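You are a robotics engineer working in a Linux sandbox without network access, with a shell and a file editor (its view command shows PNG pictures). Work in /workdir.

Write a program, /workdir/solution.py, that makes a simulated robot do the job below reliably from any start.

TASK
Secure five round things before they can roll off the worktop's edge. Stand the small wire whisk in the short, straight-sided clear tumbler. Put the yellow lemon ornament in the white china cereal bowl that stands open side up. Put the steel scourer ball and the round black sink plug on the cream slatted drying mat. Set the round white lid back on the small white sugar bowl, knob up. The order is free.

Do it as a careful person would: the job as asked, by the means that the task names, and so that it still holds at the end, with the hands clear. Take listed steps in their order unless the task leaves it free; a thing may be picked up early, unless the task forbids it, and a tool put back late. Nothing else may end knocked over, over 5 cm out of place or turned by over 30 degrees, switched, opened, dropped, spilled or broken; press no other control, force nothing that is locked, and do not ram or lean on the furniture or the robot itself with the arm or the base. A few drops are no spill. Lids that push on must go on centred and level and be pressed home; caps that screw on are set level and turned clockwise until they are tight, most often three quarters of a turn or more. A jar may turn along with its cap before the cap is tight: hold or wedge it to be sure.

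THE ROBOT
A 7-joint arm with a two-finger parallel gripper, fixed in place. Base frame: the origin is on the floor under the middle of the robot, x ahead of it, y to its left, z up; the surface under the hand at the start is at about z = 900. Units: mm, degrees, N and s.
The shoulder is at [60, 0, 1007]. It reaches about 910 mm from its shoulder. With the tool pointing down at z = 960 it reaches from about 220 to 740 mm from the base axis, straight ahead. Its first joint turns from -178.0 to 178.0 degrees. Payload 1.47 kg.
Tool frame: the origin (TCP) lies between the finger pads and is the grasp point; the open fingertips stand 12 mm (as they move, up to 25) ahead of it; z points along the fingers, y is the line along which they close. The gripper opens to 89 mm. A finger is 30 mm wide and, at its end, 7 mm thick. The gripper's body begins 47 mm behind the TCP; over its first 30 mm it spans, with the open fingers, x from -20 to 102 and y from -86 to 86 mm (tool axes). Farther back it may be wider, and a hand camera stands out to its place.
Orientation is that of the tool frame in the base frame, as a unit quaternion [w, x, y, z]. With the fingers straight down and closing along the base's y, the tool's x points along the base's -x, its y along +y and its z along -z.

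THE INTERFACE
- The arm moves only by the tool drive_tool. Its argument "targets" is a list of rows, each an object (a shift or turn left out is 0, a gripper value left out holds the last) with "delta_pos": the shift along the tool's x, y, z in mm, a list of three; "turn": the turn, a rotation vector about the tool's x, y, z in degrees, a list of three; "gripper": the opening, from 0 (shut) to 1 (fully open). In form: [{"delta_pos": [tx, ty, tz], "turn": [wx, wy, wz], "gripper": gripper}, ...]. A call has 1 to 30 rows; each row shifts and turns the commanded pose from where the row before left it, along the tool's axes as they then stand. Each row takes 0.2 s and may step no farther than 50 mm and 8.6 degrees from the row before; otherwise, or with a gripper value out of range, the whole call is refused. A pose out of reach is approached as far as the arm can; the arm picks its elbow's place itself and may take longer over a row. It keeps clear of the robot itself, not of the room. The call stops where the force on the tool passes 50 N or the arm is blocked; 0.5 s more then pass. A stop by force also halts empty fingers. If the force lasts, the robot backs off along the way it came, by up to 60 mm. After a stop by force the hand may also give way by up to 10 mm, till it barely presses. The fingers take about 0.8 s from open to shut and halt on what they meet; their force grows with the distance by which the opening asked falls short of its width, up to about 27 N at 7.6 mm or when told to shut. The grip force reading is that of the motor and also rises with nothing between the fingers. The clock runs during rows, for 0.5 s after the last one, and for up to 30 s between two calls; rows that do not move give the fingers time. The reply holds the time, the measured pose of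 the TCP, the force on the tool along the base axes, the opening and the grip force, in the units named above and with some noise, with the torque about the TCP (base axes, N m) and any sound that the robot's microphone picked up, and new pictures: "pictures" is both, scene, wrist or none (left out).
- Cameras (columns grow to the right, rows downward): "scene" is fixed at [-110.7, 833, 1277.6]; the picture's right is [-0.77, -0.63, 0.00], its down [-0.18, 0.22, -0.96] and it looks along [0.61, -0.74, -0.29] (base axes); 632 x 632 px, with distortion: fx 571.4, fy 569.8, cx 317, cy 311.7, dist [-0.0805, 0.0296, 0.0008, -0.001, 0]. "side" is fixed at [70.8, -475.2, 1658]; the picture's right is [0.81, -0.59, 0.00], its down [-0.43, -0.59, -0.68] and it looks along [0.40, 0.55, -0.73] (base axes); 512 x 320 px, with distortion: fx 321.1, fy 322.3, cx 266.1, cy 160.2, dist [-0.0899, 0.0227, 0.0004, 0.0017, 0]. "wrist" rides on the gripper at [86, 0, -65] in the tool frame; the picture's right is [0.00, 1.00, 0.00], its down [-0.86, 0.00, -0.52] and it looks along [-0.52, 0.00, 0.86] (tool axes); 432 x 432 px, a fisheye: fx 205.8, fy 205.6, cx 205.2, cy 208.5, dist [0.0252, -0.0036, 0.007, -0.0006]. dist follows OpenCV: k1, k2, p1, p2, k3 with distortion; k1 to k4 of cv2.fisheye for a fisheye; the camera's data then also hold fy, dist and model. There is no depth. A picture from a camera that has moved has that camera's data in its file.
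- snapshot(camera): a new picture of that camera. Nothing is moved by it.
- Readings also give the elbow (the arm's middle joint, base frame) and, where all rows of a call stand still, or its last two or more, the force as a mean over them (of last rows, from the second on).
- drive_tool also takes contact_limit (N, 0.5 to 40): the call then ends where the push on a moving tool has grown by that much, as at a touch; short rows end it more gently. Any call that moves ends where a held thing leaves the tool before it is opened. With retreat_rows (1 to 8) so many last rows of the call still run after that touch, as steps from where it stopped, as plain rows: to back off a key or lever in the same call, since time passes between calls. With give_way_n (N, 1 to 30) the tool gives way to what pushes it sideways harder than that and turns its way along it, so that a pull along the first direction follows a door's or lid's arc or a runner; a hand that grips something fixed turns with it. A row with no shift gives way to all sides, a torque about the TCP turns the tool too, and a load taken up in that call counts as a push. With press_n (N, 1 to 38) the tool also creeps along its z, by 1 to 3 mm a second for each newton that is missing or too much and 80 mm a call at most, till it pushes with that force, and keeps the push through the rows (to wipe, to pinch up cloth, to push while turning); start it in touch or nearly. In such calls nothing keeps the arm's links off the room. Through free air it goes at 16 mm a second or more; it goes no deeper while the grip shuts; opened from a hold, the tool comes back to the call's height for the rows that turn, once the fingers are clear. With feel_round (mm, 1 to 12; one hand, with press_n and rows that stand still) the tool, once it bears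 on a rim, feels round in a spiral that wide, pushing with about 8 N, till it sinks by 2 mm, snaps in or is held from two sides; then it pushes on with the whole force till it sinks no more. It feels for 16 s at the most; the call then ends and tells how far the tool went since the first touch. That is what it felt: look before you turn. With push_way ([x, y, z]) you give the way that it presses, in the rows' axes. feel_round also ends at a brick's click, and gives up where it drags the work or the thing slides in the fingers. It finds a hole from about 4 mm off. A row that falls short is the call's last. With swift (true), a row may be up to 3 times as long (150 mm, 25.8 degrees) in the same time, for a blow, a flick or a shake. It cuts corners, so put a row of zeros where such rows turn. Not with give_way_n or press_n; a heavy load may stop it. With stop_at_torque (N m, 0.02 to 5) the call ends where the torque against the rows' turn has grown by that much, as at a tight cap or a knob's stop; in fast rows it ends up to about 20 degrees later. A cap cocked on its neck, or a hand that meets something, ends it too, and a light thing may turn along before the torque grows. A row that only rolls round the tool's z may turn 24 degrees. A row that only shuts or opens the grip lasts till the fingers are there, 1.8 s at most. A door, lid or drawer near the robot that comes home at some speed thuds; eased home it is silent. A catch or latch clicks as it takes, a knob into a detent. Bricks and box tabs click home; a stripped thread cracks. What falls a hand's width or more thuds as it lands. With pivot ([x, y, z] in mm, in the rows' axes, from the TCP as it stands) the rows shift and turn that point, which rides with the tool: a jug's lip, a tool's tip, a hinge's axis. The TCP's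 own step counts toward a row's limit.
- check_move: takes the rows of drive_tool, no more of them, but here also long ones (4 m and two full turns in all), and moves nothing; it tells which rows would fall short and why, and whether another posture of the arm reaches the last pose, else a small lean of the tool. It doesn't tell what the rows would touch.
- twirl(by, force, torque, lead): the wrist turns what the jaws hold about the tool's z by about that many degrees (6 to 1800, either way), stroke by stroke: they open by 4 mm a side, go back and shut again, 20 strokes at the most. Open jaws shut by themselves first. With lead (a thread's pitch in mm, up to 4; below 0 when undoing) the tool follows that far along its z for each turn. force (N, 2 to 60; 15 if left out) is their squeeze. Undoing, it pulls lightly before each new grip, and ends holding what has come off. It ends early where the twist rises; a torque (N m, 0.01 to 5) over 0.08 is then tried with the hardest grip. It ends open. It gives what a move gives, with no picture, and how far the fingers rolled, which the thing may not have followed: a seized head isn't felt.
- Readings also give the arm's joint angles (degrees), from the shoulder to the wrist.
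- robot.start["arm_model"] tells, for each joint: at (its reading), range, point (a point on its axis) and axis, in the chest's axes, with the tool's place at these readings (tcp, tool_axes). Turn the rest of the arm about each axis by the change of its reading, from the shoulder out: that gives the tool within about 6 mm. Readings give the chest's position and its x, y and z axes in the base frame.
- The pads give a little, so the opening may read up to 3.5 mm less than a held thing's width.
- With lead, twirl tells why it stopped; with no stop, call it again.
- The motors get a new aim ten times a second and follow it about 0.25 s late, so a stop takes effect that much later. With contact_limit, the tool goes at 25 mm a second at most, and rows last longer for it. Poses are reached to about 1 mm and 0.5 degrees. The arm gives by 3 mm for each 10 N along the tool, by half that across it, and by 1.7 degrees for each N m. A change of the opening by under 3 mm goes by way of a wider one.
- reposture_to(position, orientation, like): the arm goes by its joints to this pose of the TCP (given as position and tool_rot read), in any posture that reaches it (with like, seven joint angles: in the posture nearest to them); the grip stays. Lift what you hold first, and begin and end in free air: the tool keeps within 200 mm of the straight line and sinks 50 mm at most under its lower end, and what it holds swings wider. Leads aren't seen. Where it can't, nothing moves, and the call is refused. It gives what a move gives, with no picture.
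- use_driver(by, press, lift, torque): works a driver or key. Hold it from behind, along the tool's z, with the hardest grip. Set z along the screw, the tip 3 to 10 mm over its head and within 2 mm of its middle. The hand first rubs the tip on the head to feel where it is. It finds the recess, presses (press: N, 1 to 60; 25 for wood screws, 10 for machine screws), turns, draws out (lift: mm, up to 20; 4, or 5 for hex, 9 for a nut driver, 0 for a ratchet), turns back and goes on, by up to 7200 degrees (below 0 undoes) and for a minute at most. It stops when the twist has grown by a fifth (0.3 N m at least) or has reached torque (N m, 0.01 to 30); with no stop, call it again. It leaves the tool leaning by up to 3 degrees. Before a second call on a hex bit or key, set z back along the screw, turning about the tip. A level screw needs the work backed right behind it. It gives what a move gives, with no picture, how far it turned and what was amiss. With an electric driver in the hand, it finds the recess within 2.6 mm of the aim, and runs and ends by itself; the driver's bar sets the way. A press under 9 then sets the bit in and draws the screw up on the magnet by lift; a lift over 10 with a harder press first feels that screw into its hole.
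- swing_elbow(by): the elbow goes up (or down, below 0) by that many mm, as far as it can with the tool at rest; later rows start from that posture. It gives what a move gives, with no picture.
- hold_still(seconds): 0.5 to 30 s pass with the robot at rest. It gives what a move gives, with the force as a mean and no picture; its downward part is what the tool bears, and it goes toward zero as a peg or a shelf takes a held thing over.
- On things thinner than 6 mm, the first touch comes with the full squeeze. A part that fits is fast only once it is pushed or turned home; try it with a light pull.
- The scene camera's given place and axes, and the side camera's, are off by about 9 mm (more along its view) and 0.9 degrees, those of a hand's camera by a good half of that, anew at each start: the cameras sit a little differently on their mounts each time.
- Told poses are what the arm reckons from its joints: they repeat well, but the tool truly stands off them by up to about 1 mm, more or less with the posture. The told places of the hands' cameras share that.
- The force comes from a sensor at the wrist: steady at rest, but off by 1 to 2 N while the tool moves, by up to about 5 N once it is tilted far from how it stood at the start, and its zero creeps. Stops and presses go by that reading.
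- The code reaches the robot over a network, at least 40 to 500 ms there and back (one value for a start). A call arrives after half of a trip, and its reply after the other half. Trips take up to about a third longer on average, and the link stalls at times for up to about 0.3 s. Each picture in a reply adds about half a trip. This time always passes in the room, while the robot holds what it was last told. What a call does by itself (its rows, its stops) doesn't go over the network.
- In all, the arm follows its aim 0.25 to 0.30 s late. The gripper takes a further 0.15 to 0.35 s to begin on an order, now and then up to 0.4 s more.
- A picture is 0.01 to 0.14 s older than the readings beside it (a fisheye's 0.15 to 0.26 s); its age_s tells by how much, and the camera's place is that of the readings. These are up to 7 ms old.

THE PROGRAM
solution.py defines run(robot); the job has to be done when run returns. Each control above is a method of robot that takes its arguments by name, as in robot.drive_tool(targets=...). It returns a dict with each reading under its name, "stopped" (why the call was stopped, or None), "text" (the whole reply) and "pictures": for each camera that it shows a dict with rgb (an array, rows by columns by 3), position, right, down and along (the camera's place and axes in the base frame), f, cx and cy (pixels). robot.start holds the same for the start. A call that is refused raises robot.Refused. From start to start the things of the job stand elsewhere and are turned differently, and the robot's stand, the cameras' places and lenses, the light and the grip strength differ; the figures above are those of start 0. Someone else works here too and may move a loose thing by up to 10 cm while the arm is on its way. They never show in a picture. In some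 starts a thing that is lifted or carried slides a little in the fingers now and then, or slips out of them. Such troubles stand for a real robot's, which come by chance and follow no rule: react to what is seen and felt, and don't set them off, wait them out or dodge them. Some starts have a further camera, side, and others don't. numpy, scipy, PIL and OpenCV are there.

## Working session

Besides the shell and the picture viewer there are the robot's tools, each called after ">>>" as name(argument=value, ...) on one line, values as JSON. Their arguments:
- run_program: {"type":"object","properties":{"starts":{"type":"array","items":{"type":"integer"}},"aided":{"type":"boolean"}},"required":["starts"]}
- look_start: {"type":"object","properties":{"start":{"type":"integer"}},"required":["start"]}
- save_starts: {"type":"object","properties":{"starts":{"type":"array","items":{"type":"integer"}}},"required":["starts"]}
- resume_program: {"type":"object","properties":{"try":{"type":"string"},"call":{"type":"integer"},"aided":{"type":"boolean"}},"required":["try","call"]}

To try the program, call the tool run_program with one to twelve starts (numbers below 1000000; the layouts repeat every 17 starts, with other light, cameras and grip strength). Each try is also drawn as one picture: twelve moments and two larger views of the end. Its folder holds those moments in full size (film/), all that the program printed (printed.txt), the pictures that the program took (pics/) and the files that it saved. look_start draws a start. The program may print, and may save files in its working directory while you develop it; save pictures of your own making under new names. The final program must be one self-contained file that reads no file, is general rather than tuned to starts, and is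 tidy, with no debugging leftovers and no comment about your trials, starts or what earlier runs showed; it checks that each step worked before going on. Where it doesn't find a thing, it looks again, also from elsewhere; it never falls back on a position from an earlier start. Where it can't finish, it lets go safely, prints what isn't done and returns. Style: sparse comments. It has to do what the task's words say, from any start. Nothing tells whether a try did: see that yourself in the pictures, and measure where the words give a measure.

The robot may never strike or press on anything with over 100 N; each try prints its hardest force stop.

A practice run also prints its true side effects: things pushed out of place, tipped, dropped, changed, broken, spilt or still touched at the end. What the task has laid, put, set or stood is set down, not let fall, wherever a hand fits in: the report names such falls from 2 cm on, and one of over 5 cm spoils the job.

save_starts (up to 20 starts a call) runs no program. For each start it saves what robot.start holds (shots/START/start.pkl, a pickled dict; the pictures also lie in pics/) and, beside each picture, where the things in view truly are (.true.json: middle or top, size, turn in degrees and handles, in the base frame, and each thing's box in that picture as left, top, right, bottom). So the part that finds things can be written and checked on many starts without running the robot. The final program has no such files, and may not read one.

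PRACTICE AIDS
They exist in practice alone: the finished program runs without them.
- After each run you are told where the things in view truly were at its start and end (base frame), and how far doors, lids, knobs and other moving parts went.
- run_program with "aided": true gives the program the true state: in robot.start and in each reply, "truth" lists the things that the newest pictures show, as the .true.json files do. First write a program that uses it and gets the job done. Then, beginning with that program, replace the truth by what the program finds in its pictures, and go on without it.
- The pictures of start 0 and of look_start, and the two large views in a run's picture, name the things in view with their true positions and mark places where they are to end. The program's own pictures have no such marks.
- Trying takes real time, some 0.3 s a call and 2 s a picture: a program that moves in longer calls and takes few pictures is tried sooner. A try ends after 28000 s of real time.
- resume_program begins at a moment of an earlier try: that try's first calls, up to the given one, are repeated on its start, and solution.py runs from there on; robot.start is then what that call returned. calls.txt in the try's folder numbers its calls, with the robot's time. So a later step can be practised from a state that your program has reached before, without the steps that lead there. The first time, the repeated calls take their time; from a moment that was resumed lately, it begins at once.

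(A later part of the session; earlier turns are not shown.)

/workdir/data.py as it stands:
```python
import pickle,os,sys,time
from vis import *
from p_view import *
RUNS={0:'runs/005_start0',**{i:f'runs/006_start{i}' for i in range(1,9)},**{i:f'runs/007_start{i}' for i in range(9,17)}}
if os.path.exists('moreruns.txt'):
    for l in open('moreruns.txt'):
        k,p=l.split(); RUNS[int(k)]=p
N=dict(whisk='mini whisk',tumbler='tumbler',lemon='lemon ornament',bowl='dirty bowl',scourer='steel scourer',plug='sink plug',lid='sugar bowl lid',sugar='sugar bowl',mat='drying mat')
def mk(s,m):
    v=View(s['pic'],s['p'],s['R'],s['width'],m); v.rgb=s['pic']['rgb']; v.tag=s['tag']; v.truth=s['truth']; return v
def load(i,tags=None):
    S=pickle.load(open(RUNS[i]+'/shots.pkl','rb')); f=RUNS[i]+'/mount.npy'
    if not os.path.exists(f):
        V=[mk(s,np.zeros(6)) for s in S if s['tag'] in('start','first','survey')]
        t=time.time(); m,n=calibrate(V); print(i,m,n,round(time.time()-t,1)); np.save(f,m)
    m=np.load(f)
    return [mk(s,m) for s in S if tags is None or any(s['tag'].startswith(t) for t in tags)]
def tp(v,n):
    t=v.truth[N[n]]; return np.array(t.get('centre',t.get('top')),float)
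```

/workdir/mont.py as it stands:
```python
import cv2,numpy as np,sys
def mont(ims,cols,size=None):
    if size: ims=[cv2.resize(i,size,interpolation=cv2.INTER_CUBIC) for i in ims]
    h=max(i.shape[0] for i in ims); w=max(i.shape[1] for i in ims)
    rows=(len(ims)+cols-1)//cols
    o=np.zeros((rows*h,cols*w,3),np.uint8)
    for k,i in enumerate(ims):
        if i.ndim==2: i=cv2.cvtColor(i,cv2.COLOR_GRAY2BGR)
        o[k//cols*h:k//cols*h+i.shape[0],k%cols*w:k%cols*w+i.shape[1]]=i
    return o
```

```bash
cd /workdir && sed -n 1,420p dev/2_act.py
```

```text
# ---------------------------------------------------------------- arm

def tool(yaw, lean=0.0):
    """Fingers down with the camera on the side yaw, then leant so that they point toward that side."""
    return Rot.from_euler('ZY', [yaw, -lean], degrees=True).as_matrix() @ np.diag([1.0, -1, -1])


def yaw_and_tilt(p, R):
    """Splits an orientation into a yaw, counted on from the arm's azimuth, and a tilt off the vertical."""
    axis = np.cross(-UP, R[:, 2])
    size = np.linalg.norm(axis)
    tilt = axis / max(size, 1e-9) * np.arctan2(size, -R[2, 2])
    return azimuth(p) + wrap(bearing(Rot.from_rotvec(-tilt).apply(R[:, 0])) - azimuth(p)), tilt


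def between(p0, R0, p1, R1, step):
    """Poses along a straight line, at most step mm and 8 degrees apart, that keep the wrist off its stops."""
    (yaw0, tilt0), (yaw1, tilt1) = yaw_and_tilt(p0, R0), yaw_and_tilt(p1, R1)
    turn = abs(yaw1 - yaw0) + np.degrees(np.linalg.norm(tilt1 - tilt0))
    n = int(max(np.linalg.norm(p1 - p0) / step, turn / 8)) + 1
    return [(p0 + (p1 - p0) * k,
             Rot.from_rotvec(tilt0 + (tilt1 - tilt0) * k).as_matrix() @ tool(yaw0 + (yaw1 - yaw0) * k))
            for k in np.linspace(0, 1, n + 1)]


def stretch(p, R):
    """How far the upper arm and the forearm have to reach for a pose."""
    d = p - 247 * R[:, 2] - SHOULDER
    along = d @ R[:, 2]
    return np.hypot(along, np.sqrt(max(d @ d - along ** 2, 0)) - 76)


def pulled_in(p, R):
    """The place p, drawn toward the shoulder if the arm would not reach it."""
    while stretch(p, R) > FULL_REACH and apart(p, SHOULDER) > 300:
        p = p - 3 * heading(azimuth(p))
    return p


def hand_points(width):
    """Points on the fingers, the camera and the wrist, in the tool frame."""
    w, t = width / 2, fingertip(width)
    finger = [(w, t), (w + 7, t), (w + 12, t - 20), (w + 22, t - 42), (w + 42, -47), (w + 42, -77), (w / 2, -47)]
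    points = [(x, side * y, z) for y, z in finger for side in (-1, 1) for x in (-17, 0, 17)]
    points += [(x, y, z) for x in (45, 70, 104) for y in (-25, 0, 25) for z in (-47, -85)]
    wrist = [52 * heading(np.arange(0, 360, 45.0)) + z * UP for z in (-80, -120, -160, -210, -260)]
    return np.vstack([points, *wrist])


def clearance(points, posts):
    """The least distance from points to upright posts (x, y, radius, top); below 0 if they meet."""
    posts = posts[apart(posts, points.mean(0)) < 330]
    side = apart(points[:, None], posts) - posts[:, 2]
    over = points[:, None, 2] - posts[:, 3]
    return np.where((side > 0) & (over > 0), np.hypot(side, over), np.maximum(side, over)).min(initial=99.0)


class Arm:
    """Keeps the commanded pose (p, R) beside the measured one (at, axes)."""

    def __init__(self, robot):
        self.robot, self.mount = robot, np.zeros(6)
        self.read(robot.start)
        self.p, self.R = self.at, self.axes

    def read(self, reply):
        w, x, y, z = reply['tool_rot']
        self.at, self.axes = np.array(reply['position'], float), Rot.from_quat([x, y, z, w]).as_matrix()
        self.reply, self.width = reply, reply['width']
        note_reply(self)  #dev
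        return reply.get('stopped')

    def view(self, load=None):
        keep_shot(self, load)  #dev
        return View(self.reply['pictures']['wrist'], self.at, self.axes, self.width, self.mount, load)

    def look(self, load=None):
        self.read(self.robot.drive_tool(targets=[{}], pictures='wrist'))
        return self.view(load)

    def move(self, p, R=None, step=42.0, **options):
        """Goes straight to a pose; tells whether it got there without a stop."""
        R = self.R if R is None else R
        poses = between(self.p, self.R, p, R, step)
        poses[1:-1] = [(pulled_in(q, S), S) for q, S in poses[1:-1]]
        rows = [{'delta_pos': (Ra.T @ (pb - pa)).tolist(),
                 'turn': Rot.from_matrix(Ra.T @ Rb).as_rotvec(degrees=True).tolist()}
                for (pa, Ra), (pb, Rb) in zip(poses, poses[1:])]
        stopped = any(self.read(self.robot.drive_tool(targets=rows[i:i + 30], **options))
                      for i in range(0, len(rows), 30))
        miss = np.linalg.norm(self.at - p)
        trace_move(self, p, R)  #dev
        share = 1.0 if stopped or miss > 4 else 0.3
        self.p = p + share * (self.at - p)
        self.R = R @ Rot.from_rotvec(share * Rot.from_matrix(R.T @ self.axes).as_rotvec()).as_matrix()
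        return not stopped and miss < 12

    def rise_to(self, z, step=25.0):
        return z < self.p[2] + 1 or self.move(pulled_in(at_height(self.p, z), self.R), step=step)

    def grip(self, width):
        self.read(self.robot.drive_tool(targets=[{'gripper': min(1.0, width / OPEN)}]))
        trace(' grip', round(width), self.width, self.reply['grasp_force'], self.reply['stopped'] or '')  #dev

    def wait(self, seconds):
        self.read(self.robot.hold_still(seconds=seconds))

    def twisted(self):
        return abs(self.reply['joint angles'][0] - azimuth(self.p)) > 65

    def unfold(self):
        """Takes the posture with the elbow up and the camera on the far side of the hand."""
        self.rise_to(1230)
        yaw = azimuth(self.p)
        x, y, z, w = Rot.from_matrix(tool(yaw, 15)).as_quat()
        self.read(self.robot.reposture_to(position=(at_height(SHOULDER, 1250) + 380 * heading(yaw)).tolist(),
                                          orientation=[w, x, y, z], like=[yaw, 0, 0, 80, 0, 60, 0]))
        self.p, self.R = self.at, self.axes

    def feel_home(self):
        """Presses down lightly and circles until the held thing sinks in."""
        self.read(self.robot.drive_tool(targets=[{}] * 3, press_n=5, feel_round=5,
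                                        push_way=(self.R.T @ -UP).tolist()))
        trace(' feel', self.reply['stopped'])  #dev
        self.p, self.R = self.at, self.axes


# ---------------------------------------------------------------- what is where

class Scene:
    RES = 2.0

    def __init__(self, views):
        self.overview = views
        self.yaw, self.edge = front_edge(views)
        self.grid = square((self.edge + 320) * heading(self.yaw), (380, 950), self.RES, TOP, self.yaw)
        self.where, self.secured = {}, set()
        self.whisk_yaw = 0.0
        self.mat = np.zeros(self.grid.shape[:2], bool)
        self.posts, self.spots = np.zeros((0, 4)), []

    def map_fixtures(self, views):
        """Finds the mat, two free spots on it and the things to keep clear of."""
        coarse = self.grid[::4, ::4]
        tops = coloured_tops(views, coarse)
        self.posts = np.c_[coarse[tops > 0][:, :2], np.full((tops > 0).sum(), 5.0), TOP + tops[tops > 0]]
        found = find_mat(views, self.grid, self.RES)
        if found is None:
            return
        self.mat, taken = found
        clutter = coarse[taken[::4, ::4]]
        self.posts = np.vstack([self.posts, np.c_[clutter[:, :2], np.full((len(clutter), 2), [10.0, TOP + 160])]])
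        inset = ndimage.distance_transform_edt(self.mat)[::3, ::3] * self.RES
        spots, inset = self.grid[::3, ::3][inset >= 44] + MAT_HEIGHT * UP, inset[inset >= 44]
        room = np.minimum(inset + 30, (apart(spots[:, None], self.posts) - self.posts[:, 2]).min(1, initial=200))
        pairs = (np.minimum(room[:, None], room) + 0.1 * room[:, None]) * (apart(spots[:, None], spots) >= 88)
        if pairs.size and pairs.max() > 0:
            self.spots = list(spots[list(np.unravel_index(pairs.argmax(), pairs.shape))])

    def on_mat(self, points):
        d = (points - self.grid[0, 0]) / self.RES
        cells = [np.atleast_1d(d @ heading(self.yaw + turn)) for turn in (90, 0)]
        return ndimage.map_coordinates(self.mat, cells, order=0).reshape(np.shape(points)[:-1])

    def workable(self, points):
        return (points @ heading(self.yaw) > self.edge - 10) & (apart(points, [0, 0]) < 950)

    def settle(self, points, kind):
        """The points, put at the height at which the thing's foot would rest there."""
        z = TOP + MAT_HEIGHT * self.on_mat(points)
        if BOWL in self.where and kind is not BOWL:
            z = np.where(apart(points, self.where[BOWL]) < 62, TOP + BOWL_FLOOR, z)
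        if SUGAR in self.where and kind is LID:
            z = np.where(apart(points, self.where[SUGAR]) < 50, TOP + LID_SEAT, z)
        return np.concatenate([points[..., :2], np.asarray(z)[..., None]], -1)

    def locate(self, kind, views, reach=None, strict=1.0):
        """The foot of a round thing within reach of its last place (or anywhere), if the views show it."""
        last = self.where.get(kind)
        points = self.grid if reach is None else square(last, reach + kind.radius, self.RES, TOP)
        score = ring_map(views, kind, self.settle(points, kind) + kind.level * UP, self.RES) * self.workable(points)
        if last is not None:
            score *= np.where(apart(points, last) < 12, 1.5, 1.0)
        rough, best = peak(score, points)
        trace('  locate', kind.name, round(best, 2), rough[:2].round(), '' if last is None else apart(rough, last).round(1), truth_gap(kind, rough)) if best >= kind.sure and reach is None or best < kind.sure else None  #dev
        if best < strict * kind.sure:
            return None
        points = square(rough, kind.radius + 12, 1, self.settle(rough, kind)[2] + kind.level)
        place, _ = peak(ring_map(views, kind, points, 1) * (apart(points, rough) < 6), points)
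        return place - kind.level * UP

    def spot(self, kind, views, reach=None, strict=1.0):
        place = self.locate(kind, views, reach, strict)
        if place is not None:
            trace('  spot', kind.name, place.round(1), truth_gap(kind, place))  #dev
            self.where[kind] = place
        return place is not None

    def notice_moves(self, view, but):
        """Follows the things that should be in plain view and stand somewhere else now."""
        for kind in ROUND:
            covered = kind is SUGAR and LID in self.where and apart(self.where[LID], self.where.get(SUGAR, 0 * UP)) < 50
            if kind in but or kind in self.secured or kind not in self.where or covered:
                continue
            if view.shows(self.where[kind] + kind.level * UP, kind.radius):
                place = self.locate(kind, [view], 110)
                if place is not None and apart(place, self.where[kind]) > 15:
                    trace('  BYSTANDER MOVED', kind.name, self.where[kind].round(), place.round(), truth_gap(kind, place))  #dev
                    self.where[kind] = place

    def whisks(self, views, centre, reach, res, favour_edge=0.0):
        points = square(centre, reach + 170, res, TOP + WHISK.level, self.yaw)
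        points = points + MAT_HEIGHT * self.on_mat(points)[..., None] * UP
        detail = without_long_lines(detail_map(views, points), detail_map(self.overview, points), res)
        weight = 1 - favour_edge * ramp(points @ heading(self.yaw) - self.edge, 320, 420)
        return whisk_candidates(detail, points, weight * self.workable(points) * (apart(points, centre) < reach))

    def spot_whisk(self, view, near, reach):
        centre, yaw, score = self.whisks([view], near, reach, 1.5)[0]
        centre, yaw, fit = align_whisk(view, self.settle(centre, WHISK) + WHISK.level * UP, yaw)
        trace('  whisk', round(score, 2), round(fit, 2), centre.round(1), yaw, truth_gap(WHISK, centre))  #dev
        if score < 0.7 * WHISK.sure or fit < WHISK.sure or not fills_outline(view, centre, yaw):
            return False
        self.where[WHISK], self.whisk_yaw = centre - WHISK.level * UP, yaw
        self.secured.discard(WHISK)
        return True

    def obstacles(self, *but):
        posts = [(*self.where[k][:2], k.radius, self.where[k][2] + k.height)
                 for k in ROUND if k in self.where and k not in but]
        if WHISK in self.secured:
            posts.append((*self.where[TUMBLER][:2], 85, TOP + 175))
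        return np.vstack([self.posts, *posts])

    def target(self, kind):
        """Where a round thing's foot is to go."""
        if kind in CONTAINER:
            return self.where[CONTAINER[kind]] + (LID_SEAT if kind is LID else BOWL_FLOOR) * UP
        others = [self.where[k] for k in ROUND if k in self.where and k is not kind]
        return max(self.spots, key=lambda spot: min([80] + [apart(spot, other) for other in others]))

    def in_place(self, kind):
        if kind in CONTAINER:
            return apart(self.where[kind], self.where[CONTAINER[kind]]) < (8 if kind is LID else 40)
        return self.on_mat(self.where[kind] + 28 * heading(np.arange(0, 360, 30.0))).all()


# ---------------------------------------------------------------- the job

class Job:
    def __init__(self, robot):
        self.arm = Arm(robot)
        self.scene = None
        self.later_views = []
        self.shunned = []
        # the held thing; its foot (the whisk's middle) and outline in the tool frame; how and where it was gripped
        self.held = self.hold = self.load = self.lean = self.origin = None

    # ------------------------------------------------------------ moving

    def holding(self):
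        return self.arm.width > 0.6 * GRIPS[self.held].width and self.arm.reply['grasp_force'] > 4

    def check_hold(self):
        if self.held and not self.holding():
            raise Setback('the %s slipped out' % self.held.name)

    def expect(self, arrived):
        self.check_hold()
        if not arrived:
            raise Setback('the hand was stopped on its way')

    def go(self, p, R=None, **options):
        self.expect(self.arm.move(p, R, **options))

    def lower(self, p, R=None):
        self.go(p, R, step=15, contact_limit=7)

    def rise(self, by, step=25.0):
        self.expect(self.arm.rise_to(self.arm.p[2] + by, step))

    def touch(self, p, force, step=2.0):
        """Moves slowly toward p; tells whether something was met."""
        met = not self.arm.move(p, step=step, contact_limit=force)
        self.check_hold()
        return met

    def body(self, width):
        return np.vstack([hand_points(width)] + ([] if self.load is None else [self.load]))

    def travel(self, p, R):
        """Goes to hover at a pose, passing, and if need be ending, as much higher as keeps everything clear."""
        arm, body, posts = self.arm, self.body(self.arm.width), self.scene.obstacles(self.held)

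        def lowest(z, path):
            while z < SURVEY_HEIGHT and any(
                    clearance(points, posts) < 15 or points[:, 2].min() < TOP + 25
                    for points in (pulled_in(at_height(q, z), S) + body @ S.T for q, S in path)):
                z += 10
            return z

        end = lowest(p[2], [(p, R)])
        z = lowest(max(end, min(arm.p[2], SURVEY_HEIGHT)), between(arm.p, arm.R, p, R, 20))
        self.rise(z - arm.p[2])
        self.go(pulled_in(at_height(p, z), R), R, step=35 if self.held else 42)
        if z > end + 1:
            self.lower(pulled_in(at_height(p, end), R), R)

    def check_room(self, p, R, width, *but):
        if clearance(p + hand_points(width) @ R.T, self.scene.obstacles(*but)) < -10:
            raise Setback('there is no room for the hand')

    def awkwardness(self, p, R, body, posts, headroom):
        far = max(stretch(p, R), stretch(p + headroom * UP, R))
        return 3 * max(0, far - EASY_REACH) + 2 * max(0, 25 - clearance(p + body @ R.T, posts))

    # ------------------------------------------------------------ looking

    def look(self, *but):
        view = self.arm.look(None if self.held is WHISK else self.load)
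        self.check_hold()
        self.scene.notice_moves(view, (self.held, *but))
        return view

    def sweep(self, yaw, stations):
        views = []
        for turn, distance, lean in stations:
            self.arm.rise_to(SURVEY_HEIGHT)
            height = SURVEY_HEIGHT + (90 if self.held is WHISK else 0)
            self.arm.move(at_height(SHOULDER, height) + distance * heading(yaw + turn), tool(yaw + turn, lean))
            views.append(self.arm.look(None if self.held is WHISK else self.load))
            self.check_hold()
        return views

    def overlook(self, place, height, side=0.0):
        """A picture from about overhead of a place."""
        yaw = azimuth(place)
        for back, lean in ((60, 15), (60, 25), (70, 35), (120, 35), (180, 35), (250, 35)):
            p, R = at_height(place, height) - back * heading(yaw) + side * heading(yaw + 90), tool(yaw, lean)
            if stretch(p, R) < EASY_REACH:
                break
        p = p + max(0, 260 - apart(p, SHOULDER)) * heading(yaw)
        self.travel(p, R)
        return self.arm.look(None if self.held is WHISK else self.load)

    def survey(self):
        start = self.arm.view()
        self.arm.unfold()
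        self.arm.grip(OPEN)
        views = [self.arm.look()]
        yaw, _ = front_edge([start] + views)
        views += self.sweep(yaw, SWEEP)
        self.arm.mount = calibrate([start] + views)
        scene = self.scene = Scene(views)
        for second_look in (False, True):
            if second_look:
                views += self.sweep(scene.yaw, WIDE_SWEEP)
            scene.map_fixtures(views)
            found = [scene.spot(kind, views) for kind in ROUND[::-1]]
            if all(found) and scene.spots:
                break
        trace('survey', scene.yaw, scene.edge, np.round(scene.spots), len(scene.posts))  #dev

    def search(self, kind):
        """Looks for a round thing around its last place, then all over the worktop."""
        scene = self.scene
        trace('SEARCH', kind.name)  #dev
        for stations in (None, SWEEP, WIDE_SWEEP):
            if stations:
                scene.where.pop(kind, None)
                scene.spot(kind, self.sweep(scene.yaw, stations), strict=0.5)
            if kind in scene.where:
                views = [self.overlook(scene.where[kind], 1130, side) for side in (-50, 50)]
                if scene.spot(kind, views, 200):
                    return
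        scene.where.pop(kind, None)
        raise Missing('the %s was not found' % kind.name)

    def confirm(self, kind, reach=120):
        """Looks at a round thing from where the hand is; tells how far it is from where it was thought to be."""
        last = self.scene.where[kind]
        if not self.scene.spot(kind, [self.look(kind)], reach):
            self.search(kind)
            return np.inf
        return apart(last, self.scene.where[kind])

    def search_whisk(self):
        scene = self.scene
        near = scene.where.pop(WHISK, None)
        trace('SEARCH whisk', near)  #dev
        if near is not None:
            for side in (0, -90, 90):
                if scene.spot_whisk(self.overlook(near, 1060, side), near, 200):
                    return
        for stations in ([] if near is None else SWEEP, WIDE_SWEEP):
            views = self.sweep(scene.yaw, stations) or scene.overview + self.later_views
            for centre, _, score in scene.whisks(views, (scene.edge + 250) * heading(scene.yaw), 760, 2.0, 0.6):
                trace('  candidate', round(score, 2), centre.round(), truth_gap(WHISK, centre))  #dev
                if score > 0.3 * WHISK.sure and scene.spot_whisk(self.overlook(centre, 1050), centre, 130):
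                    return
        raise Missing('the whisk was not found')

    # ------------------------------------------------------------ round things

    def foot_in_hand(self, kind, lean):
        """Where the foot of a thing is in the tool frame once it is gripped at a lean."""
        grip = GRIPS[kind]
        return np.array([-0.2 * lean, 0, fingertip(grip.width) - grip.depth]) - grip.height * (tool(0, lean).T @ UP)

    def posture(self, kind, foot, lean, width, but, shunned=()):
        """The cost and orientation of the least awkward hand that has a thing's foot at a place."""
        body, posts = hand_points(width), self.scene.obstacles(*but)
        options = []
        for roll in range(-120, 121, 15):
            yaw = azimuth(foot) + roll
            R = tool(yaw, lean)
            cost = self.awkwardness(foot - R @ self.foot_in_hand(kind, lean), R, body, posts, 110)
            cost += 60 * sum(abs(wrap(2 * (yaw - bad))) < 70 for bad in shunned)
```

```bash
cd /workdir && sed -n '421,$p' dev/2_act.py; cat dev/3_dev.py; cat dev/tail_drop.py; cat build.py; cat st.sh; ls runs
```

```text
            options.append((cost + 0.05 * abs(roll) + 0.3 * lean, R))
        return min(options, key=lambda option: option[0])

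    def line_up(self, kind):
        """Brings the open fingers just over a round thing; returns the hand's lean."""
        scene, grip = self.scene, GRIPS[kind]
        but, doubted = (kind, CONTAINER.get(kind)), np.zeros(3)
        for _ in range(5):
            foot = scene.where[kind]
            under = [k for k in (BOWL, SUGAR) if k in scene.where and apart(scene.where[k], foot) < k.radius]
            plans = {lean: self.posture(kind, foot, lean, grip.opening, (kind, *under), self.shunned)
                     for lean in (0, 8, 16, 24, 32)}
            lean = min(plans, key=lambda n: plans[n][0] + self.posture(kind, scene.target(kind), n, grip.width, but)[0])
            R, hold = plans[lean][1], self.foot_in_hand(kind, lean)
            trace(' plan', lean, round(wrap(bearing(R[:, 0]) - azimuth(foot))), round(plans[lean][0]))  #dev
            self.travel(foot - R @ hold + 120 * UP, R)
            if self.confirm(kind) > 10:
                continue
            foot = scene.where[kind]
            self.check_room(foot - R @ hold, R, grip.opening, *ROUND)
            self.arm.grip(grip.opening)
            self.lower(foot - R @ hold + 55 * UP, R)
            # down here the hand shades the thing: a faint match will do, and two looks from above outvote none
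            close = scene.locate(kind, [self.look(kind)], 120, strict=0.6)
            trace('  close', None if close is None else (close.round(1), truth_gap(kind, close)))  #dev
            if close is not None and apart(close, foot) < (14 if kind is SCOURER else 6):
                if kind in (PLUG, LID):
                    scene.where[kind] = (foot + close) / 2
                return lean
            if apart(doubted, foot) < 5:
                return lean
            doubted = foot
            self.rise(65)
            self.arm.grip(OPEN)
        raise Setback('the %s does not stay put' % kind.name)

    def pick(self, kind):
        arm, grip, lean = self.arm, GRIPS[kind], self.line_up(kind)
        foot, R = self.scene.where[kind], arm.R
        p = foot - R @ self.foot_in_hand(kind, lean)
        self.lower(p + 40 * UP)
        if self.touch(p, 5, step=6) and arm.at[2] > p[2] + 3:
            self.shunned.append(bearing(R[:, 0]))
            raise Setback('the fingers met something on the way to the %s' % kind.name)
        arm.grip(grip.squeeze)
        self.hold = (arm.axes.T @ (foot - arm.at)) * [1, 0, 1]
        rim = kind.radius * heading(np.arange(0, 360, 30.0))
        shape = np.vstack([rim, rim + (kind.height if grip.opening == OPEN else 12) * UP])
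        self.take(kind, self.hold + shape @ R, lean)

    def take(self, kind, load, lean):
        """Checks the grip and lifts."""
        arm, width = self.arm, GRIPS[kind].width
        if abs(arm.width - width) > 0.2 * width + 1.5 or arm.reply['grasp_force'] < 4:
            arm.grip(GRIPS[kind].opening)
            raise Setback('the fingers missed the %s' % kind.name)
        self.held, self.load, self.lean = kind, load, lean
        self.origin = arm.at, arm.axes
        self.rise(25, step=8)
        show_truth(self, kind)  #dev

    def rest_height(self):
        return (self.arm.at + self.arm.axes @ self.hold)[2]

    def place(self, kind):
        arm, scene, container = self.arm, self.scene, CONTAINER.get(kind)
        rise = (85 if kind is LEMON else 30) * UP
        for _ in range(4):
            _, R = self.posture(kind, scene.target(kind), self.lean, arm.width, (kind, container))
            if container is None:
                break
            self.travel(scene.target(kind) - R @ self.hold + rise - 75 * heading(bearing(R[:, 0])), R)
            if self.confirm(container) < 10:
                break
        else:
            raise Setback('the %s does not stay put' % container.name)
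        target = scene.target(kind)
        p = target - R @ self.hold
        trace(' place roll', round(wrap(bearing(R[:, 0]) - azimuth(target))))  #dev
        self.travel(p + rise, R)
        met = self.touch(p + 14 * UP, 4, step=6) or self.touch(p - 10 * UP, 3)
        trace(' rest', round(self.rest_height() - target[2], 1))  #dev
        show_truth(self, kind)  #dev
        if kind is LID and 2.5 < self.rest_height() - target[2] < 14:
            arm.feel_home()
            trace(' rest', round(self.rest_height() - target[2], 1))  #dev
            self.check_hold()
        if not met or not -5 < self.rest_height() - target[2] < 11:
            raise Setback('the %s did not come to rest where it should' % kind.name)
        self.release(84 if kind is SCOURER else arm.width + 14)
        if kind is LID and not self.lid_is_home():
            raise Setback('the lid sits high')
        self.rise(70)
        arm.grip(OPEN)

    def release(self, opening):
        scene = self.scene
        place = scene.where[self.held] = scene.settle(self.arm.at + self.arm.axes @ self.hold, self.held)
        if self.held is WHISK and TUMBLER in scene.where and apart(place, scene.where[TUMBLER]) < 90:
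            scene.secured.add(WHISK)
        self.held = self.load = None
        self.arm.grip(opening)

    def lid_is_home(self):
        """Feels for the top of the knob with shut fingers, which also presses the lid down."""
        arm, way = self.arm, self.arm.R[:, 2]
        knob = self.scene.where[LID] + GRIPS[LID].height * UP
        p = knob - (fingertip(0) + 6 * abs(way[2]) + 8 * np.hypot(*way[:2])) * way
        self.go(arm.p - 28 * way, step=15)
        arm.grip(0)
        self.go(p - 12 * way)
        met = self.touch(p + 6 * way, 2.5, step=1.5)
        excess = (arm.at - p) @ way / way[2]
        trace(' knob', met, round(excess, 1))  #dev
        show_truth(self, LID)  #dev
        self.go(p - 15 * way)
        return met and excess < 2.3

    # ------------------------------------------------------------ whisk

    def whisk_in_hand(self, lean):
        """The whisk's direction and the middle of its balloon in the tool frame, gripped by a fingertip's corner."""
        R = tool(0, lean)
        axis = R.T @ [0.999, 0, 0.05]
        return axis, np.array([-15, 0, fingertip(5)]) + 3 * (R.T @ UP) + 120 * axis

    def whisk_stand(self, lean):
        """The cost and pose of the least awkward hand that has the whisk upright in the tumbler."""
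        tumbler, (_, balloon) = self.scene.where[TUMBLER], self.whisk_in_hand(lean)
        body, posts = hand_points(30), self.scene.obstacles(TUMBLER)
        options = []
        for roll in range(-165, 166, 15):
            yaw = azimuth(tumbler) + roll
            R = tool(yaw, lean - 65)
            p = tumbler + 14 * heading(yaw) + (TUMBLER_FLOOR + 10) * UP - R @ balloon
            if abs(wrap(yaw - azimuth(p))) < 168:
                options.append((self.awkwardness(p, R, body, posts, 110) + 0.05 * abs(roll), p, R))
        return min(options, key=lambda option: option[0])

    def whisk_grasp(self, lean, opening):
        """The cost and pose of the hand with its fingertips on the ground on both sides of the handle."""
        scene = self.scene
        handle = scene.settle(scene.where[WHISK] - 42 * heading(scene.whisk_yaw), WHISK) + UP
        R = tool(azimuth(handle) + np.clip(wrap(scene.whisk_yaw - azimuth(handle)), -165, 165), lean)
        p = handle - R @ [-15, 0, fingertip(5)]
        return self.awkwardness(p, R, hand_points(opening), scene.obstacles(), 60), p, R

    def pick_whisk(self):
        arm, scene = self.arm, self.scene
        opening = (26, 16, 36)[len(self.shunned) % 3]
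        for _ in range(5):
            centre, yaw = scene.where[WHISK], scene.whisk_yaw
            lean = min((35, 25, 45), key=lambda n: self.whisk_grasp(n, opening)[0] + self.whisk_stand(n)[0]
                       + abs(n - 35))
            _, p, R = self.whisk_grasp(lean, opening)
            self.travel(p + 110 * UP - 10 * heading(yaw), tool(bearing(R[:, 0]), lean - 20))
            if not scene.spot_whisk(self.look(), centre, 130):
                self.search_whisk()
            elif apart(centre, scene.where[WHISK]) < 15 and abs(wrap(yaw - scene.whisk_yaw)) < 10:
                centre, yaw = scene.where[WHISK], scene.whisk_yaw
                _, p, R = self.whisk_grasp(lean, opening)
                self.check_room(p, R, opening, *ROUND)
                arm.grip(opening)
                self.lower(p + 25 * UP, R)
                seen, _, fit = align_whisk(self.look(), centre + WHISK.level * UP, yaw)
                trace(' whisk pre', lean, round(fit, 2), (seen - centre).round(1))  #dev
                if fit > 0.7 * WHISK.sure and abs((seen - centre) @ heading(yaw + 90)) < 4:
                    break
                self.rise(85)
                arm.grip(OPEN)
        else:
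            raise Setback('the whisk does not stay put')
        if not self.touch(p - 8 * UP, 2.5) or arm.at[2] > p[2] + 4:
            self.shunned.append(yaw)
            raise Setback('the fingers did not get down beside the whisk')
        trace(' floor', round(arm.at[2] - p[2], 1))  #dev
        arm.move(arm.p + 0.7 * UP)
        arm.grip(0)
        axis, balloon = self.whisk_in_hand(lean)
        self.hold = balloon - 78 * axis
        self.take(WHISK, np.array([balloon - s * axis for s in range(-18, 170, 15)]), lean)

    def place_whisk(self):
        arm = self.arm
        for _ in range(4):
            _, p, R = self.whisk_stand(self.lean)
            trace(' stand roll', round(wrap(bearing(R[:, 0]) - azimuth(p))))  #dev
            self.travel(p + 110 * UP, R)
            last = self.scene.where[TUMBLER]
            if self.confirm(TUMBLER) < 10:
                break
        else:
            raise Setback('the tumbler does not stay put')
        p = p + self.scene.where[TUMBLER] - last
        self.lower(p + 100 * UP, R)
        met = self.touch(p + 16 * UP, 2.5, step=6) or self.touch(p - 14 * UP, 1.5)
        trace(' rest', round(arm.at[2] - p[2], 1))  #dev
        show_truth(self, WHISK)  #dev
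        if not met or not -6 < arm.at[2] - p[2] < 18:
            self.go(p + 110 * UP, R, step=15)
            raise Setback('the whisk did not reach the bottom of the tumbler')
        self.release(30)
        self.go(arm.p - 60 * arm.R[:, 2], step=15)
        self.rise(1150 - arm.p[2])
        arm.grip(OPEN)

    # ------------------------------------------------------------ the whole job

    def is_secured(self, kind):
        """Looks whether a thing is where it belongs."""
        scene = self.scene
        if kind is WHISK:
            for height, side in ((1110, 35), (1140, 80)):
                views = [self.overlook(scene.where[TUMBLER], height, y) for y in (-side, side)]
                scene.spot(TUMBLER, views, 110)
                trace(' leaning', round(leaning_whisk(views, scene.where[TUMBLER]), 2))  #dev
                if leaning_whisk(views, scene.where[TUMBLER]) > 0.16:
                    return True
            return False
        view = self.overlook(scene.where[kind], scene.where[kind][2] + 170)
        self.later_views.append(view)
        for thing in (BOWL, LEMON) if kind is LEMON else (kind,):
            if not scene.spot(thing, [view], 110):
                self.search(thing)
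        return scene.in_place(kind)

    def recover(self):
        """Gets the hand back into free air and forgets a thing that has slipped out."""
        arm = self.arm
        if self.held and not self.holding():
            arm.wait(1.5)
            self.release(max(arm.width, GRIPS[self.held].opening))
        arm.rise_to(min(arm.p[2] + (40 if self.held else 90), SURVEY_HEIGHT))
        if not self.held:
            arm.grip(OPEN)

    def put_back(self):
        """Sets the held thing down where it came from."""
        p, R = self.origin
        try:
            self.travel(p + 40 * UP, R)
        except Setback:
            self.recover()
        if self.held:
            self.arm.move(at_height(self.arm.p, p[2] - 10), step=2, contact_limit=3)
            self.release(GRIPS[self.held].opening)
            self.recover()

    def carry_over(self, kind):
        if kind is WHISK and WHISK in self.scene.secured and self.is_secured(WHISK):
            return
        for needed in (CONTAINER.get(kind), kind):
            if needed is WHISK and needed not in self.scene.where:
                self.search_whisk()
            elif needed and needed not in self.scene.where:
                self.search(needed)
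        if self.arm.twisted() and not self.held:
            trace('UNFOLD', self.arm.reply['joint angles'])  #dev
            self.arm.unfold()
        if kind is WHISK:
            if not self.held:
                self.pick_whisk()
            self.place_whisk()
        else:
            if not self.held:
                self.pick(kind)
            self.place(kind)

    def secure(self, kind, placed=False):
        """Brings one thing to its place, unless it is seen there; returns why not, if it fails."""
        scene, self.shunned = self.scene, []
        why = 'no free spot on the mat was found'
        for attempt in range(8 if scene.spots or kind in CONTAINER else 0):
            trace('==', kind.name, self.arm.reply['time_s'])  #dev
            try:
                if not placed or kind not in scene.where:
                    self.carry_over(kind)
                    placed = True
                placed = self.is_secured(kind)
                if placed:
                    scene.secured.add(kind)
                    return None
                raise Setback('the %s did not stay in its place' % kind.name)
            except Setback as setback:
                why = str(setback)
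                trace('SETBACK', why, loud=True)  #dev
                self.recover()
                if self.held and attempt % 2:
                    self.put_back()
            except Missing as missing:
                why = str(missing)
                break
        if self.held:
            self.put_back()
        return why

    def run(self):
        """Returns what is left undone, with the reasons."""
        self.survey()
        scene, things = self.scene, (SCOURER, PLUG, LEMON, LID, WHISK)
        undone = {kind: self.secure(kind) for kind in things}
        views = self.sweep(scene.yaw, SWEEP[1::2])
        for kind in things[:-1]:
            if not undone[kind] and not (scene.spot(kind, views, 110) and scene.in_place(kind)):
                trace('RECHECK', kind.name, loud=True)  #dev
                undone[kind] = self.secure(kind, placed=True)
        return {kind: why for kind, why in undone.items() if why}


def run(robot):
    job = Job(robot)
    try:
        for kind, why in job.run().items():
            print('Not done: the %s is not secured, as %s.' % (kind.name, why))
    except (Setback, Missing, robot.Refused) as trouble:
        print('Not finished: %s.' % trouble)
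        if job.held:
            job.put_back()
    job.arm.rise_to(SURVEY_HEIGHT)


import pickle, sys, time
np.set_printoptions(suppress=True, precision=2, linewidth=170)
LOG = None
SHOTS, TRUTH = [], {}
NAMES = {WHISK: 'mini whisk', TUMBLER: 'tumbler', LEMON: 'lemon ornament', BOWL: 'dirty bowl', SCOURER: 'steel scourer', PLUG: 'sink plug', LID: 'sugar bowl lid', SUGAR: 'sugar bowl'}
def trace(*a, loud=False):
    if LOG: print(*a, file=LOG, flush=True)
    if loud: print(*a)
def note_reply(arm):
    for t in arm.reply.get('truth', []) or []: TRUTH[t['name']] = t
    for l in arm.reply.get('text', '').split('\n'):
        if 'sound' in l or 'hear' in l: trace('  SOUND', l)
def keep_shot(arm, load):
    f = sys._getframe(); names = []
    while f: names.append(f.f_code.co_name); f = f.f_back
    tag = '/'.join(n for n in names[::-1] if n in ('survey', 'sweep', 'overlook', 'search', 'search_whisk', 'pick', 'place', 'pick_whisk', 'place_whisk', 'is_secured'))
    trace(' shot', len(SHOTS), tag)
    SHOTS.append(dict(tag=tag, pic=arm.reply['pictures']['wrist'], p=arm.at, R=arm.axes, truth=dict(TRUTH), width=arm.width, mount=arm.mount, load=load))
def truth_gap(kind, p):
    t = TRUTH.get(NAMES[kind])
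    return '' if not t else 'off %s' % (p[:2] - t.get('centre', t.get('top'))[:2]).round(1)
def show_truth(job, kind):
    t = TRUTH.get(NAMES[kind])
    if t: trace('  true', t['centre'], t.get('tilt'), t.get('foot_top_z'))
def trace_move(arm, p, R):
    r = arm.reply
    trace(' go', r['time_s'], p.round(1), 'err', (arm.at - p).round(1), round(np.degrees(Rot.from_matrix(R.T @ arm.axes).magnitude()), 1), 'F', r['ft_force'], 'w', r['width'], r['grasp_force'], 'J', [int(j) for j in r['joint angles']], r['stopped'] or '')
_run = run
def run(robot):
    global LOG
    LOG = open('log.txt', 'w')
    try:
        _run(robot)
    finally:
        trace('cpu', time.process_time())
        pickle.dump(SHOTS, open('shots.pkl', 'wb'))

DROP = {SCOURER, PLUG, LEMON, LID, WHISK}
_init = Job.__init__
def _new(job, robot):
    _init(job, robot)
    rng = np.random.default_rng(int(abs(robot.start['pictures']['wrist']['rgb'].astype(int).sum())))
    todo = set(DROP); real = robot.drive_tool
    class R:
        def __getattr__(s, n): return getattr(robot, n)
        def drive_tool(s, targets, **k):
            d = sum(np.linalg.norm((job.arm.R @ t.get('delta_pos', [0, 0, 0]))[:2]) for t in targets)
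            if job.held in todo and d > 60 and 'contact_limit' not in k:
                todo.discard(job.held); n = int(rng.integers(1, len(targets) + 1)); rows = [dict(t) for t in targets[:n + 2]]
                rows[n - 1]['gripper'] = min(1, (job.arm.width + (35 if job.held is SCOURER else 16)) / OPEN)
                real(targets=rows, **k); real(targets=[{}] * 3)
                r = real(targets=[{'gripper': GRIPS[job.held].squeeze / OPEN}], pictures='wrist'); note_reply(type('A', (), {'reply': r}))
                trace('DROPPED', job.held.name, n, len(targets), r['position'], TRUTH.get(NAMES[job.held]))
                r['stopped'] = 'dropped'
                return r
            return real(targets=targets, **k)
    job.arm.robot = R()
Job.__init__ = _new
import sys
src=open('dev/1_see.py').read()+open('dev/2_act.py').read()
final=''.join(l for l in src.splitlines(True) if not l.rstrip().endswith('#dev'))
dev=src+open('dev/3_dev.py').read()
open('dev/sol_dev.py','w').write(dev); open('dev/sol_final.py','w').write(final)
mode=sys.argv[1] if len(sys.argv)>1 else None
if mode: open('solution.py','w').write(final if mode=='final' else dev+(open(sys.argv[2]).read() if len(sys.argv)>2 else ''))
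compile(final,'f','exec'); compile(dev,'d','exec'); print(len(final.splitlines()),'lines')
#!/bin/bash
for d in "$@"; do echo -n "${d#runs/}: "; grep -E "^(==|SETBACK|SEARCH|UNFOLD|RECHECK| rest| knob| leaning| floor| feel| whisk pre|  whisk|  candidate|  BYSTANDER|  SOUND| stand)|locate .*[0-9] off" $d/log.txt | grep -v "locate.*\]  off\|SEARCH whisk None" | sed -E 's/^  whisk ([0-9.]+ [0-9.]+).*/w \1/; s/^  candidate ([0-9.]+).*/c \1/; s/^== (sink )?([a-z]+).*/=\2/; s/^ whisk pre ([0-9]+ [0-9.]+).*/pre \1/; s/^ feel (....).*/feel \1/; s/^ rest/r/; s/^ +//' | cut -c1-70 | head -${N:-40} | tr '\n' '|'; echo; done
002_start0
003_start0
004_start0
005_start0
006_start1
006_start2
006_start3
006_start4
006_start5
006_start6
006_start7
006_start8
007_start10
007_start11
007_start12
007_start13
007_start14
007_start15
007_start16
007_start9
008_start1
008_start3
009_start18
009_start20
009_start21
009_start22
010_start22
010_start23
010_start24
010_start25
011_start26
011_start27
011_start28
011_start29
011_start30
011_start31
011_start32
011_start33
011_start34
011_start36
012_start40
012_start41
012_start44
012_start45
```

```bash
cd /workdir && N=120 ./st.sh runs/012_start4*; cat ev.py; cat sh2.py; cat t36.py
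```

```text
012_start40: =scourer|SETBACK the scourer slipped out|=scourer|r 3.9|=plug|SETBACK the sink plug slipped out|=plug|SETBACK the fingers met something on the way to the sink plug|=plug|SETBACK the fingers met something on the way to the sink plug|=plug|SETBACK the fingers met something on the way to the sink plug|=plug|r -8.1|SETBACK the sink plug did not come to rest where it should|=plug|r -7.7|SETBACK the sink plug did not come to rest where it should|=plug|SETBACK the fingers met something on the way to the sink plug|=plug|SETBACK the fingers met something on the way to the sink plug|=lemon|SETBACK the lemon slipped out|=lemon|r -0.2|=lid|SETBACK the lid slipped out|=lid|r 6.8|feel stop|r 0.2|knob True -0.3|=whisk|c 0.18|w 0.08 0.15|c 0.15|w 0.08 0.19|c 0.1|w 0.13 0.17|c 0.07|w 0.06 0.1|c 0.13|w 0.1 0.25|c 0.11|w 0.09 0.12|c 0.11|w 0.17 0.17|c 0.1|w 0.2 0.22|w 0.13 0.19|SEARCH whisk [436.67 806.97 900.  ]|w 0.21 0.26|w 0.11 0.19|SEARCH whisk [444.14 833.08 900.  ]|w 0.25 0.28|w 0.14 0.2|SEARCH whisk [443.45 827.13 900.  ]|w 0.23 0.28|w 0.1 0.13|SEARCH whisk [442.77 826.29 900.  ]|w 0.23 0.28|w 0.14 0.2|SEARCH whisk [443.55 827.26 900.  ]|w 0.24 0.28|SETBACK the whisk does not stay put|=whisk|w 0.13 0.21|SEARCH whisk [443.45 827.05 900.  ]|w 0.24 0.28|w 0.12 0.2|SEARCH whisk [443.09 825.76 900.  ]|w 0.24 0.28|w 0.1 0.19|SEARCH whisk [443.13 825.8  900.  ]|w 0.24 0.27|w 0.12 0.2|SEARCH whisk [443.14 826.6  900.  ]|w 0.25 0.27|w 0.1 0.19|SEARCH whisk [443.21 825.25 900.  ]|w 0.24 0.28|SETBACK the whisk does not stay put|=whisk|w 0.11 0.19|SEARCH whisk [443.17 825.62 900.  ]|w 0.24 0.27|w 0.08 0.19|SEARCH whisk [443.17 825.99 900.  ]|w 0.26 0.29|w 0.12 0.19|SEARCH whisk [443.24 826.02 900.  ]|w 0.25 0.28|w 0.12 0.19|SEARCH whisk [442.8  824.91 900.  ]|w 0.23 0.28|w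 0.1 0.2|SEARCH whisk [442.79 825.85 900.  ]|w 0.23 0.28|SETBACK the whisk does not stay put|=whisk|w 0.13 0.2|SEARCH whisk [442.87 825.27 900.  ]|w 0.24 0.28|w 0.12 0.19|SEARCH whisk [443.03 825.09 900.  ]|w 0.23 0.27|w 0.11 0.19|SEARCH whisk [443.57 826.8  900.  ]|w 0.25 0.28|w 0.14 0.2|SEARCH whisk [443.45 827.07 900.  ]|w 0.25 0.28|w 0.13 0.2|SEARCH whisk [443.11 826.11 900.  ]|w 0.25 0.28|SETBACK the whisk does not stay put|=whisk|w 0.08 0.18|SEARCH whisk [443.01 825.68 900.  ]|
012_start41: =scourer|SETBACK the scourer slipped out|=scourer|r -6.7|SETBACK the scourer did not come to rest where it should|=scourer|SETBACK the scourer slipped out|=scourer|r -4.2|=plug|SETBACK the sink plug slipped out|=plug|r 1.8|=lemon|SETBACK the lemon slipped out|=lemon|r 0.0|=lid|SETBACK the fingers missed the lid|=lid|SETBACK the lid slipped out|=lid|r 0.6|knob True 0.4|=whisk|c 0.2|w 0.33 0.38|w 0.31 0.37|pre 35 0.36|SETBACK the fingers did not get down beside the whisk|=whisk|w 0.29 0.37|pre 35 0.43|floor 1.7|stand roll -31|SETBACK the whisk slipped out|=whisk|w 0.12 0.11|SEARCH whisk [493.6   12.15 900.  ]|w 0.16 0.22|w 0.07 0.1|SEARCH whisk [694.75  -9.76 900.  ]|w 0.14 0.24|w 0.12 0.23|SEARCH whisk [778.01 194.46 900.  ]|w 0.28 0.31|w 0.18 0.19|SEARCH whisk [810.14 261.43 900.  ]|w 0.29 0.28|w 0.16 0.22|SETBACK the whisk does not stay put|=whisk|w 0.09 0.13|SEARCH whisk [843.83 249.47 900.  ]|w 0.21 0.3|w 0.17 0.27|w 0.16 0.24|SEARCH whisk [672.78 391.58 900.  ]|w 0.16 0.28|w 0.22 0.25|w 0.2 0.22|w 0.11 0.14|SEARCH whisk [844.3  250.19 900.  ]|w 0.22 0.29|SETBACK the whisk does not stay put|=whisk|w 0.14 0.19|SEARCH whisk [796.77 352.   900.  ]|w 0.17 0.2|w 0.22 0.27|w 0.19 0.2|w 0.11 0.14|SEARCH whisk [842.02 252.74 900.  ]|w 0.2 0.3|w 0.13 0.2|SEARCH whisk [797.8  351.36 900.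  ]|w 0.2 0.2|w 0.23 0.27|w 0.19 0.21|SETBACK the whisk does not stay put|=whisk|w 0.09 0.15|SEARCH whisk [842.16 252.48 900.  ]|w 0.19 0.29|w 0.13 0.2|SEARCH whisk [798.1  334.48 900.  ]|w 0.3 0.3|w 0.17 0.19|SEARCH whisk [812.05 259.43 900.  ]|w 0.29 0.29|w 0.19 0.2|SEARCH whisk [806.48 274.7  900.  ]|w 0.31 0.29|w 0.16 0.21|SETBACK the whisk does not stay put|=whisk|w 0.09 0.15|SEARCH whisk [843.21 252.65 900.  ]|w 0.22 0.3|w 0.15 0.2|SEARCH whisk [797.06 351.13 900.  ]|w 0.16 0.19|w 0.24 0.27|w 0.17 0.21|w 0.09 0.15|SEARCH whisk [841.4  251.55 900.  ]|w 0.22 0.3|w 0.16 0.2|SETBACK the whisk does not stay put|=whisk|w 0.12 0.25|SEARCH whisk [834.09 224.71 900.  ]|w 0.21 0.27|w 0.17 0.19|SEARCH whisk [802.07 276.34 900.  ]|w 0.32 0.3|w 0.17 0.2|SEARCH whisk [809.56 277.93 900.  ]|w 0.31 0.29|w 0.15 0.2|
012_start44: =scourer|SETBACK the scourer slipped out|=scourer|r -4.6|=plug|SETBACK the sink plug slipped out|=plug|r 0.1|=lemon|SETBACK the lemon slipped out|=lemon|r 0.1|=lid|SETBACK the lid slipped out|=lid|r 0.0|knob True 0.3|=whisk|c 0.21|w 0.32 0.42|w 0.32 0.42|pre 35 0.37|SETBACK the fingers did not get down beside the whisk|=whisk|w 0.37 0.42|pre 35 0.45|SETBACK the fingers did not get down beside the whisk|=whisk|w 0.35 0.43|pre 35 0.37|SETBACK the fingers did not get down beside the whisk|=whisk|w 0.38 0.41|pre 35 0.38|SETBACK the fingers did not get down beside the whisk|=whisk|w 0.32 0.41|pre 35 0.43|SETBACK the fingers did not get down beside the whisk|=whisk|w 0.36 0.43|pre 35 0.37|SETBACK the fingers did not get down beside the whisk|=whisk|w 0.34 0.42|pre 35 0.38|SETBACK the fingers did not get down beside the whisk|=whisk|w 0.39 0.43|pre 35 0.43|floor 3.2|stand roll -77|SETBACK the whisk slipped out|
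012_start45: =scourer|SETBACK the scourer slipped out|=scourer|r 0.7|=plug|SETBACK the sink plug slipped out|=plug|r -0.1|=lemon|SETBACK the lemon slipped out|=lemon|r 0.1|=lid|SETBACK the lid slipped out|=lid|locate lid 0.27 [535. 164.] 10.8 off [-12.7  28.7]|SEARCH lid|locate lid 0.24 [700. 161.] 168.6 off [152.   26.2]|locate lid 0.36 [183. 645.] 149.0 off [-365.4  509.7]|locate lid 0.33 [-146.  666.] 230.4 off [-694.   531.2]|=whisk|c 0.21|w 0.35 0.4|w 0.35 0.4|pre 35 0.33|floor 1.5|stand roll 165|SETBACK the whisk slipped out|=whisk|leaning 0.56|leaning 0.5|
import sys,pickle,time; sys.path.insert(0,'dev')
from sol_dev import *
from mont import mont
def loadrun(d):
    S=pickle.load(open(d+'/shots.pkl','rb')); m=S[-1]['mount']; V=[]
    for s in S:
        v=View(s['pic'],s['p'],s['R'],s['width'],m,s.get('load')); v.tag=s['tag']; v.truth=s['truth']; v.rgb=s['pic']['rgb']; V.append(v)
    return V
def tpos(v,k):
    t=v.truth.get(NAMES[k]); return None if t is None else np.array(t.get('centre',t.get('top')),float)
def crop(v,c,half=70,res=0.7,yaw=0):
    pts=square(c,half,res,c[2],yaw); im,_=v.sample(pts,np.ascontiguousarray(v.rgb[...,::-1])); return im
from data import RUNS
import glob,os
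ALL=[RUNS[i] for i in range(17)]+sorted(d for d in glob.glob('runs/0*_start*') if int(d[5:8])>=8 and os.path.exists(d+'/shots.pkl'))
def loadrun(d):
    S=pickle.load(open(d+'/shots.pkl','rb')); V=[]
    if 'mount' in S[-1]: m=S[-1]['mount']
    else:
        f=d+'/mount2.npy'
        if not os.path.exists(f): np.save(f,calibrate([View(s['pic'],s['p'],s['R'],s['width'],np.zeros(6)) for s in S[:10]]))
        m=np.load(f)
    for s in S:
        v=View(s['pic'],s['p'],s['R'],s['width'],m,s.get('load')); v.tag=s['tag']; v.truth=s['truth']; v.rgb=s['pic']['rgb']; V.append(v)
    return V
def tfoot(v,k):
    t=v.truth.get(NAMES[k])
    if t is None: return None
    c=tpos(v,k); c[2]= 900 if k in (BOWL,SUGAR,TUMBLER) else c[2]-17.5 if k is SCOURER else t['foot_top_z'][0]
    return c
import sys,pickle,cv2,numpy as np
from mont import mont
S=pickle.load(open(sys.argv[1]+'/shots.pkl','rb')); ims=[]
for a in sys.argv[2:]:
  for i in (range(int(a.split('-')[0]),int(a.split('-')[1])+1) if '-' in a else [int(a)]):
    if i>=len(S): continue
    s=S[i]; im=np.ascontiguousarray(s['pic']['rgb'][...,::-1]); cv2.putText(im,f"{i} {s['tag']}",(2,425),0,0.5,(0,0,255),1); ims.append(im)
cv2.imwrite('v/a.png',mont(ims,4) if len(ims)<=8 else mont(ims,6,(300,300)))
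from ev import *
W=pickle.load(open('whisk.pkl','rb')); R={}
for n,d,i,c,yaw,s,f,e,v in W:
    dm=detail_map([v],square(c,(115,24),1,906,yaw)); y,x=np.mgrid[-24:25,-115:116]; y=abs(y)
    def m(x0,x1,y0,y1): return dm[(x>=x0)&(x<=x1)&(y>=y0)&(y<=y1)].mean()
    def md(x0,x1,y0,y1): return np.median(dm[(x>=x0)&(x<=x1)&(y>=y0)&(y<=y1)])
    bg=md(-80,35,11,18)
    R.setdefault(n,[]).append([(m(-73,-61,0,2)-bg)/f,(m(18,38,3,6)-bg)/f,(m(76,86,0,7)-bg)/f,(m(76,86,0,7)-m(98,106,0,7))/f,(m(55,75,5,9)-m(55,75,13,16))/f, min(m(-73,-61,0,2),m(18,38,3,6),m(76,86,0,7))-bg])
for n in R: print(n,np.percentile(R[n],[0,5,50,100],0).T.round(2).tolist())
```

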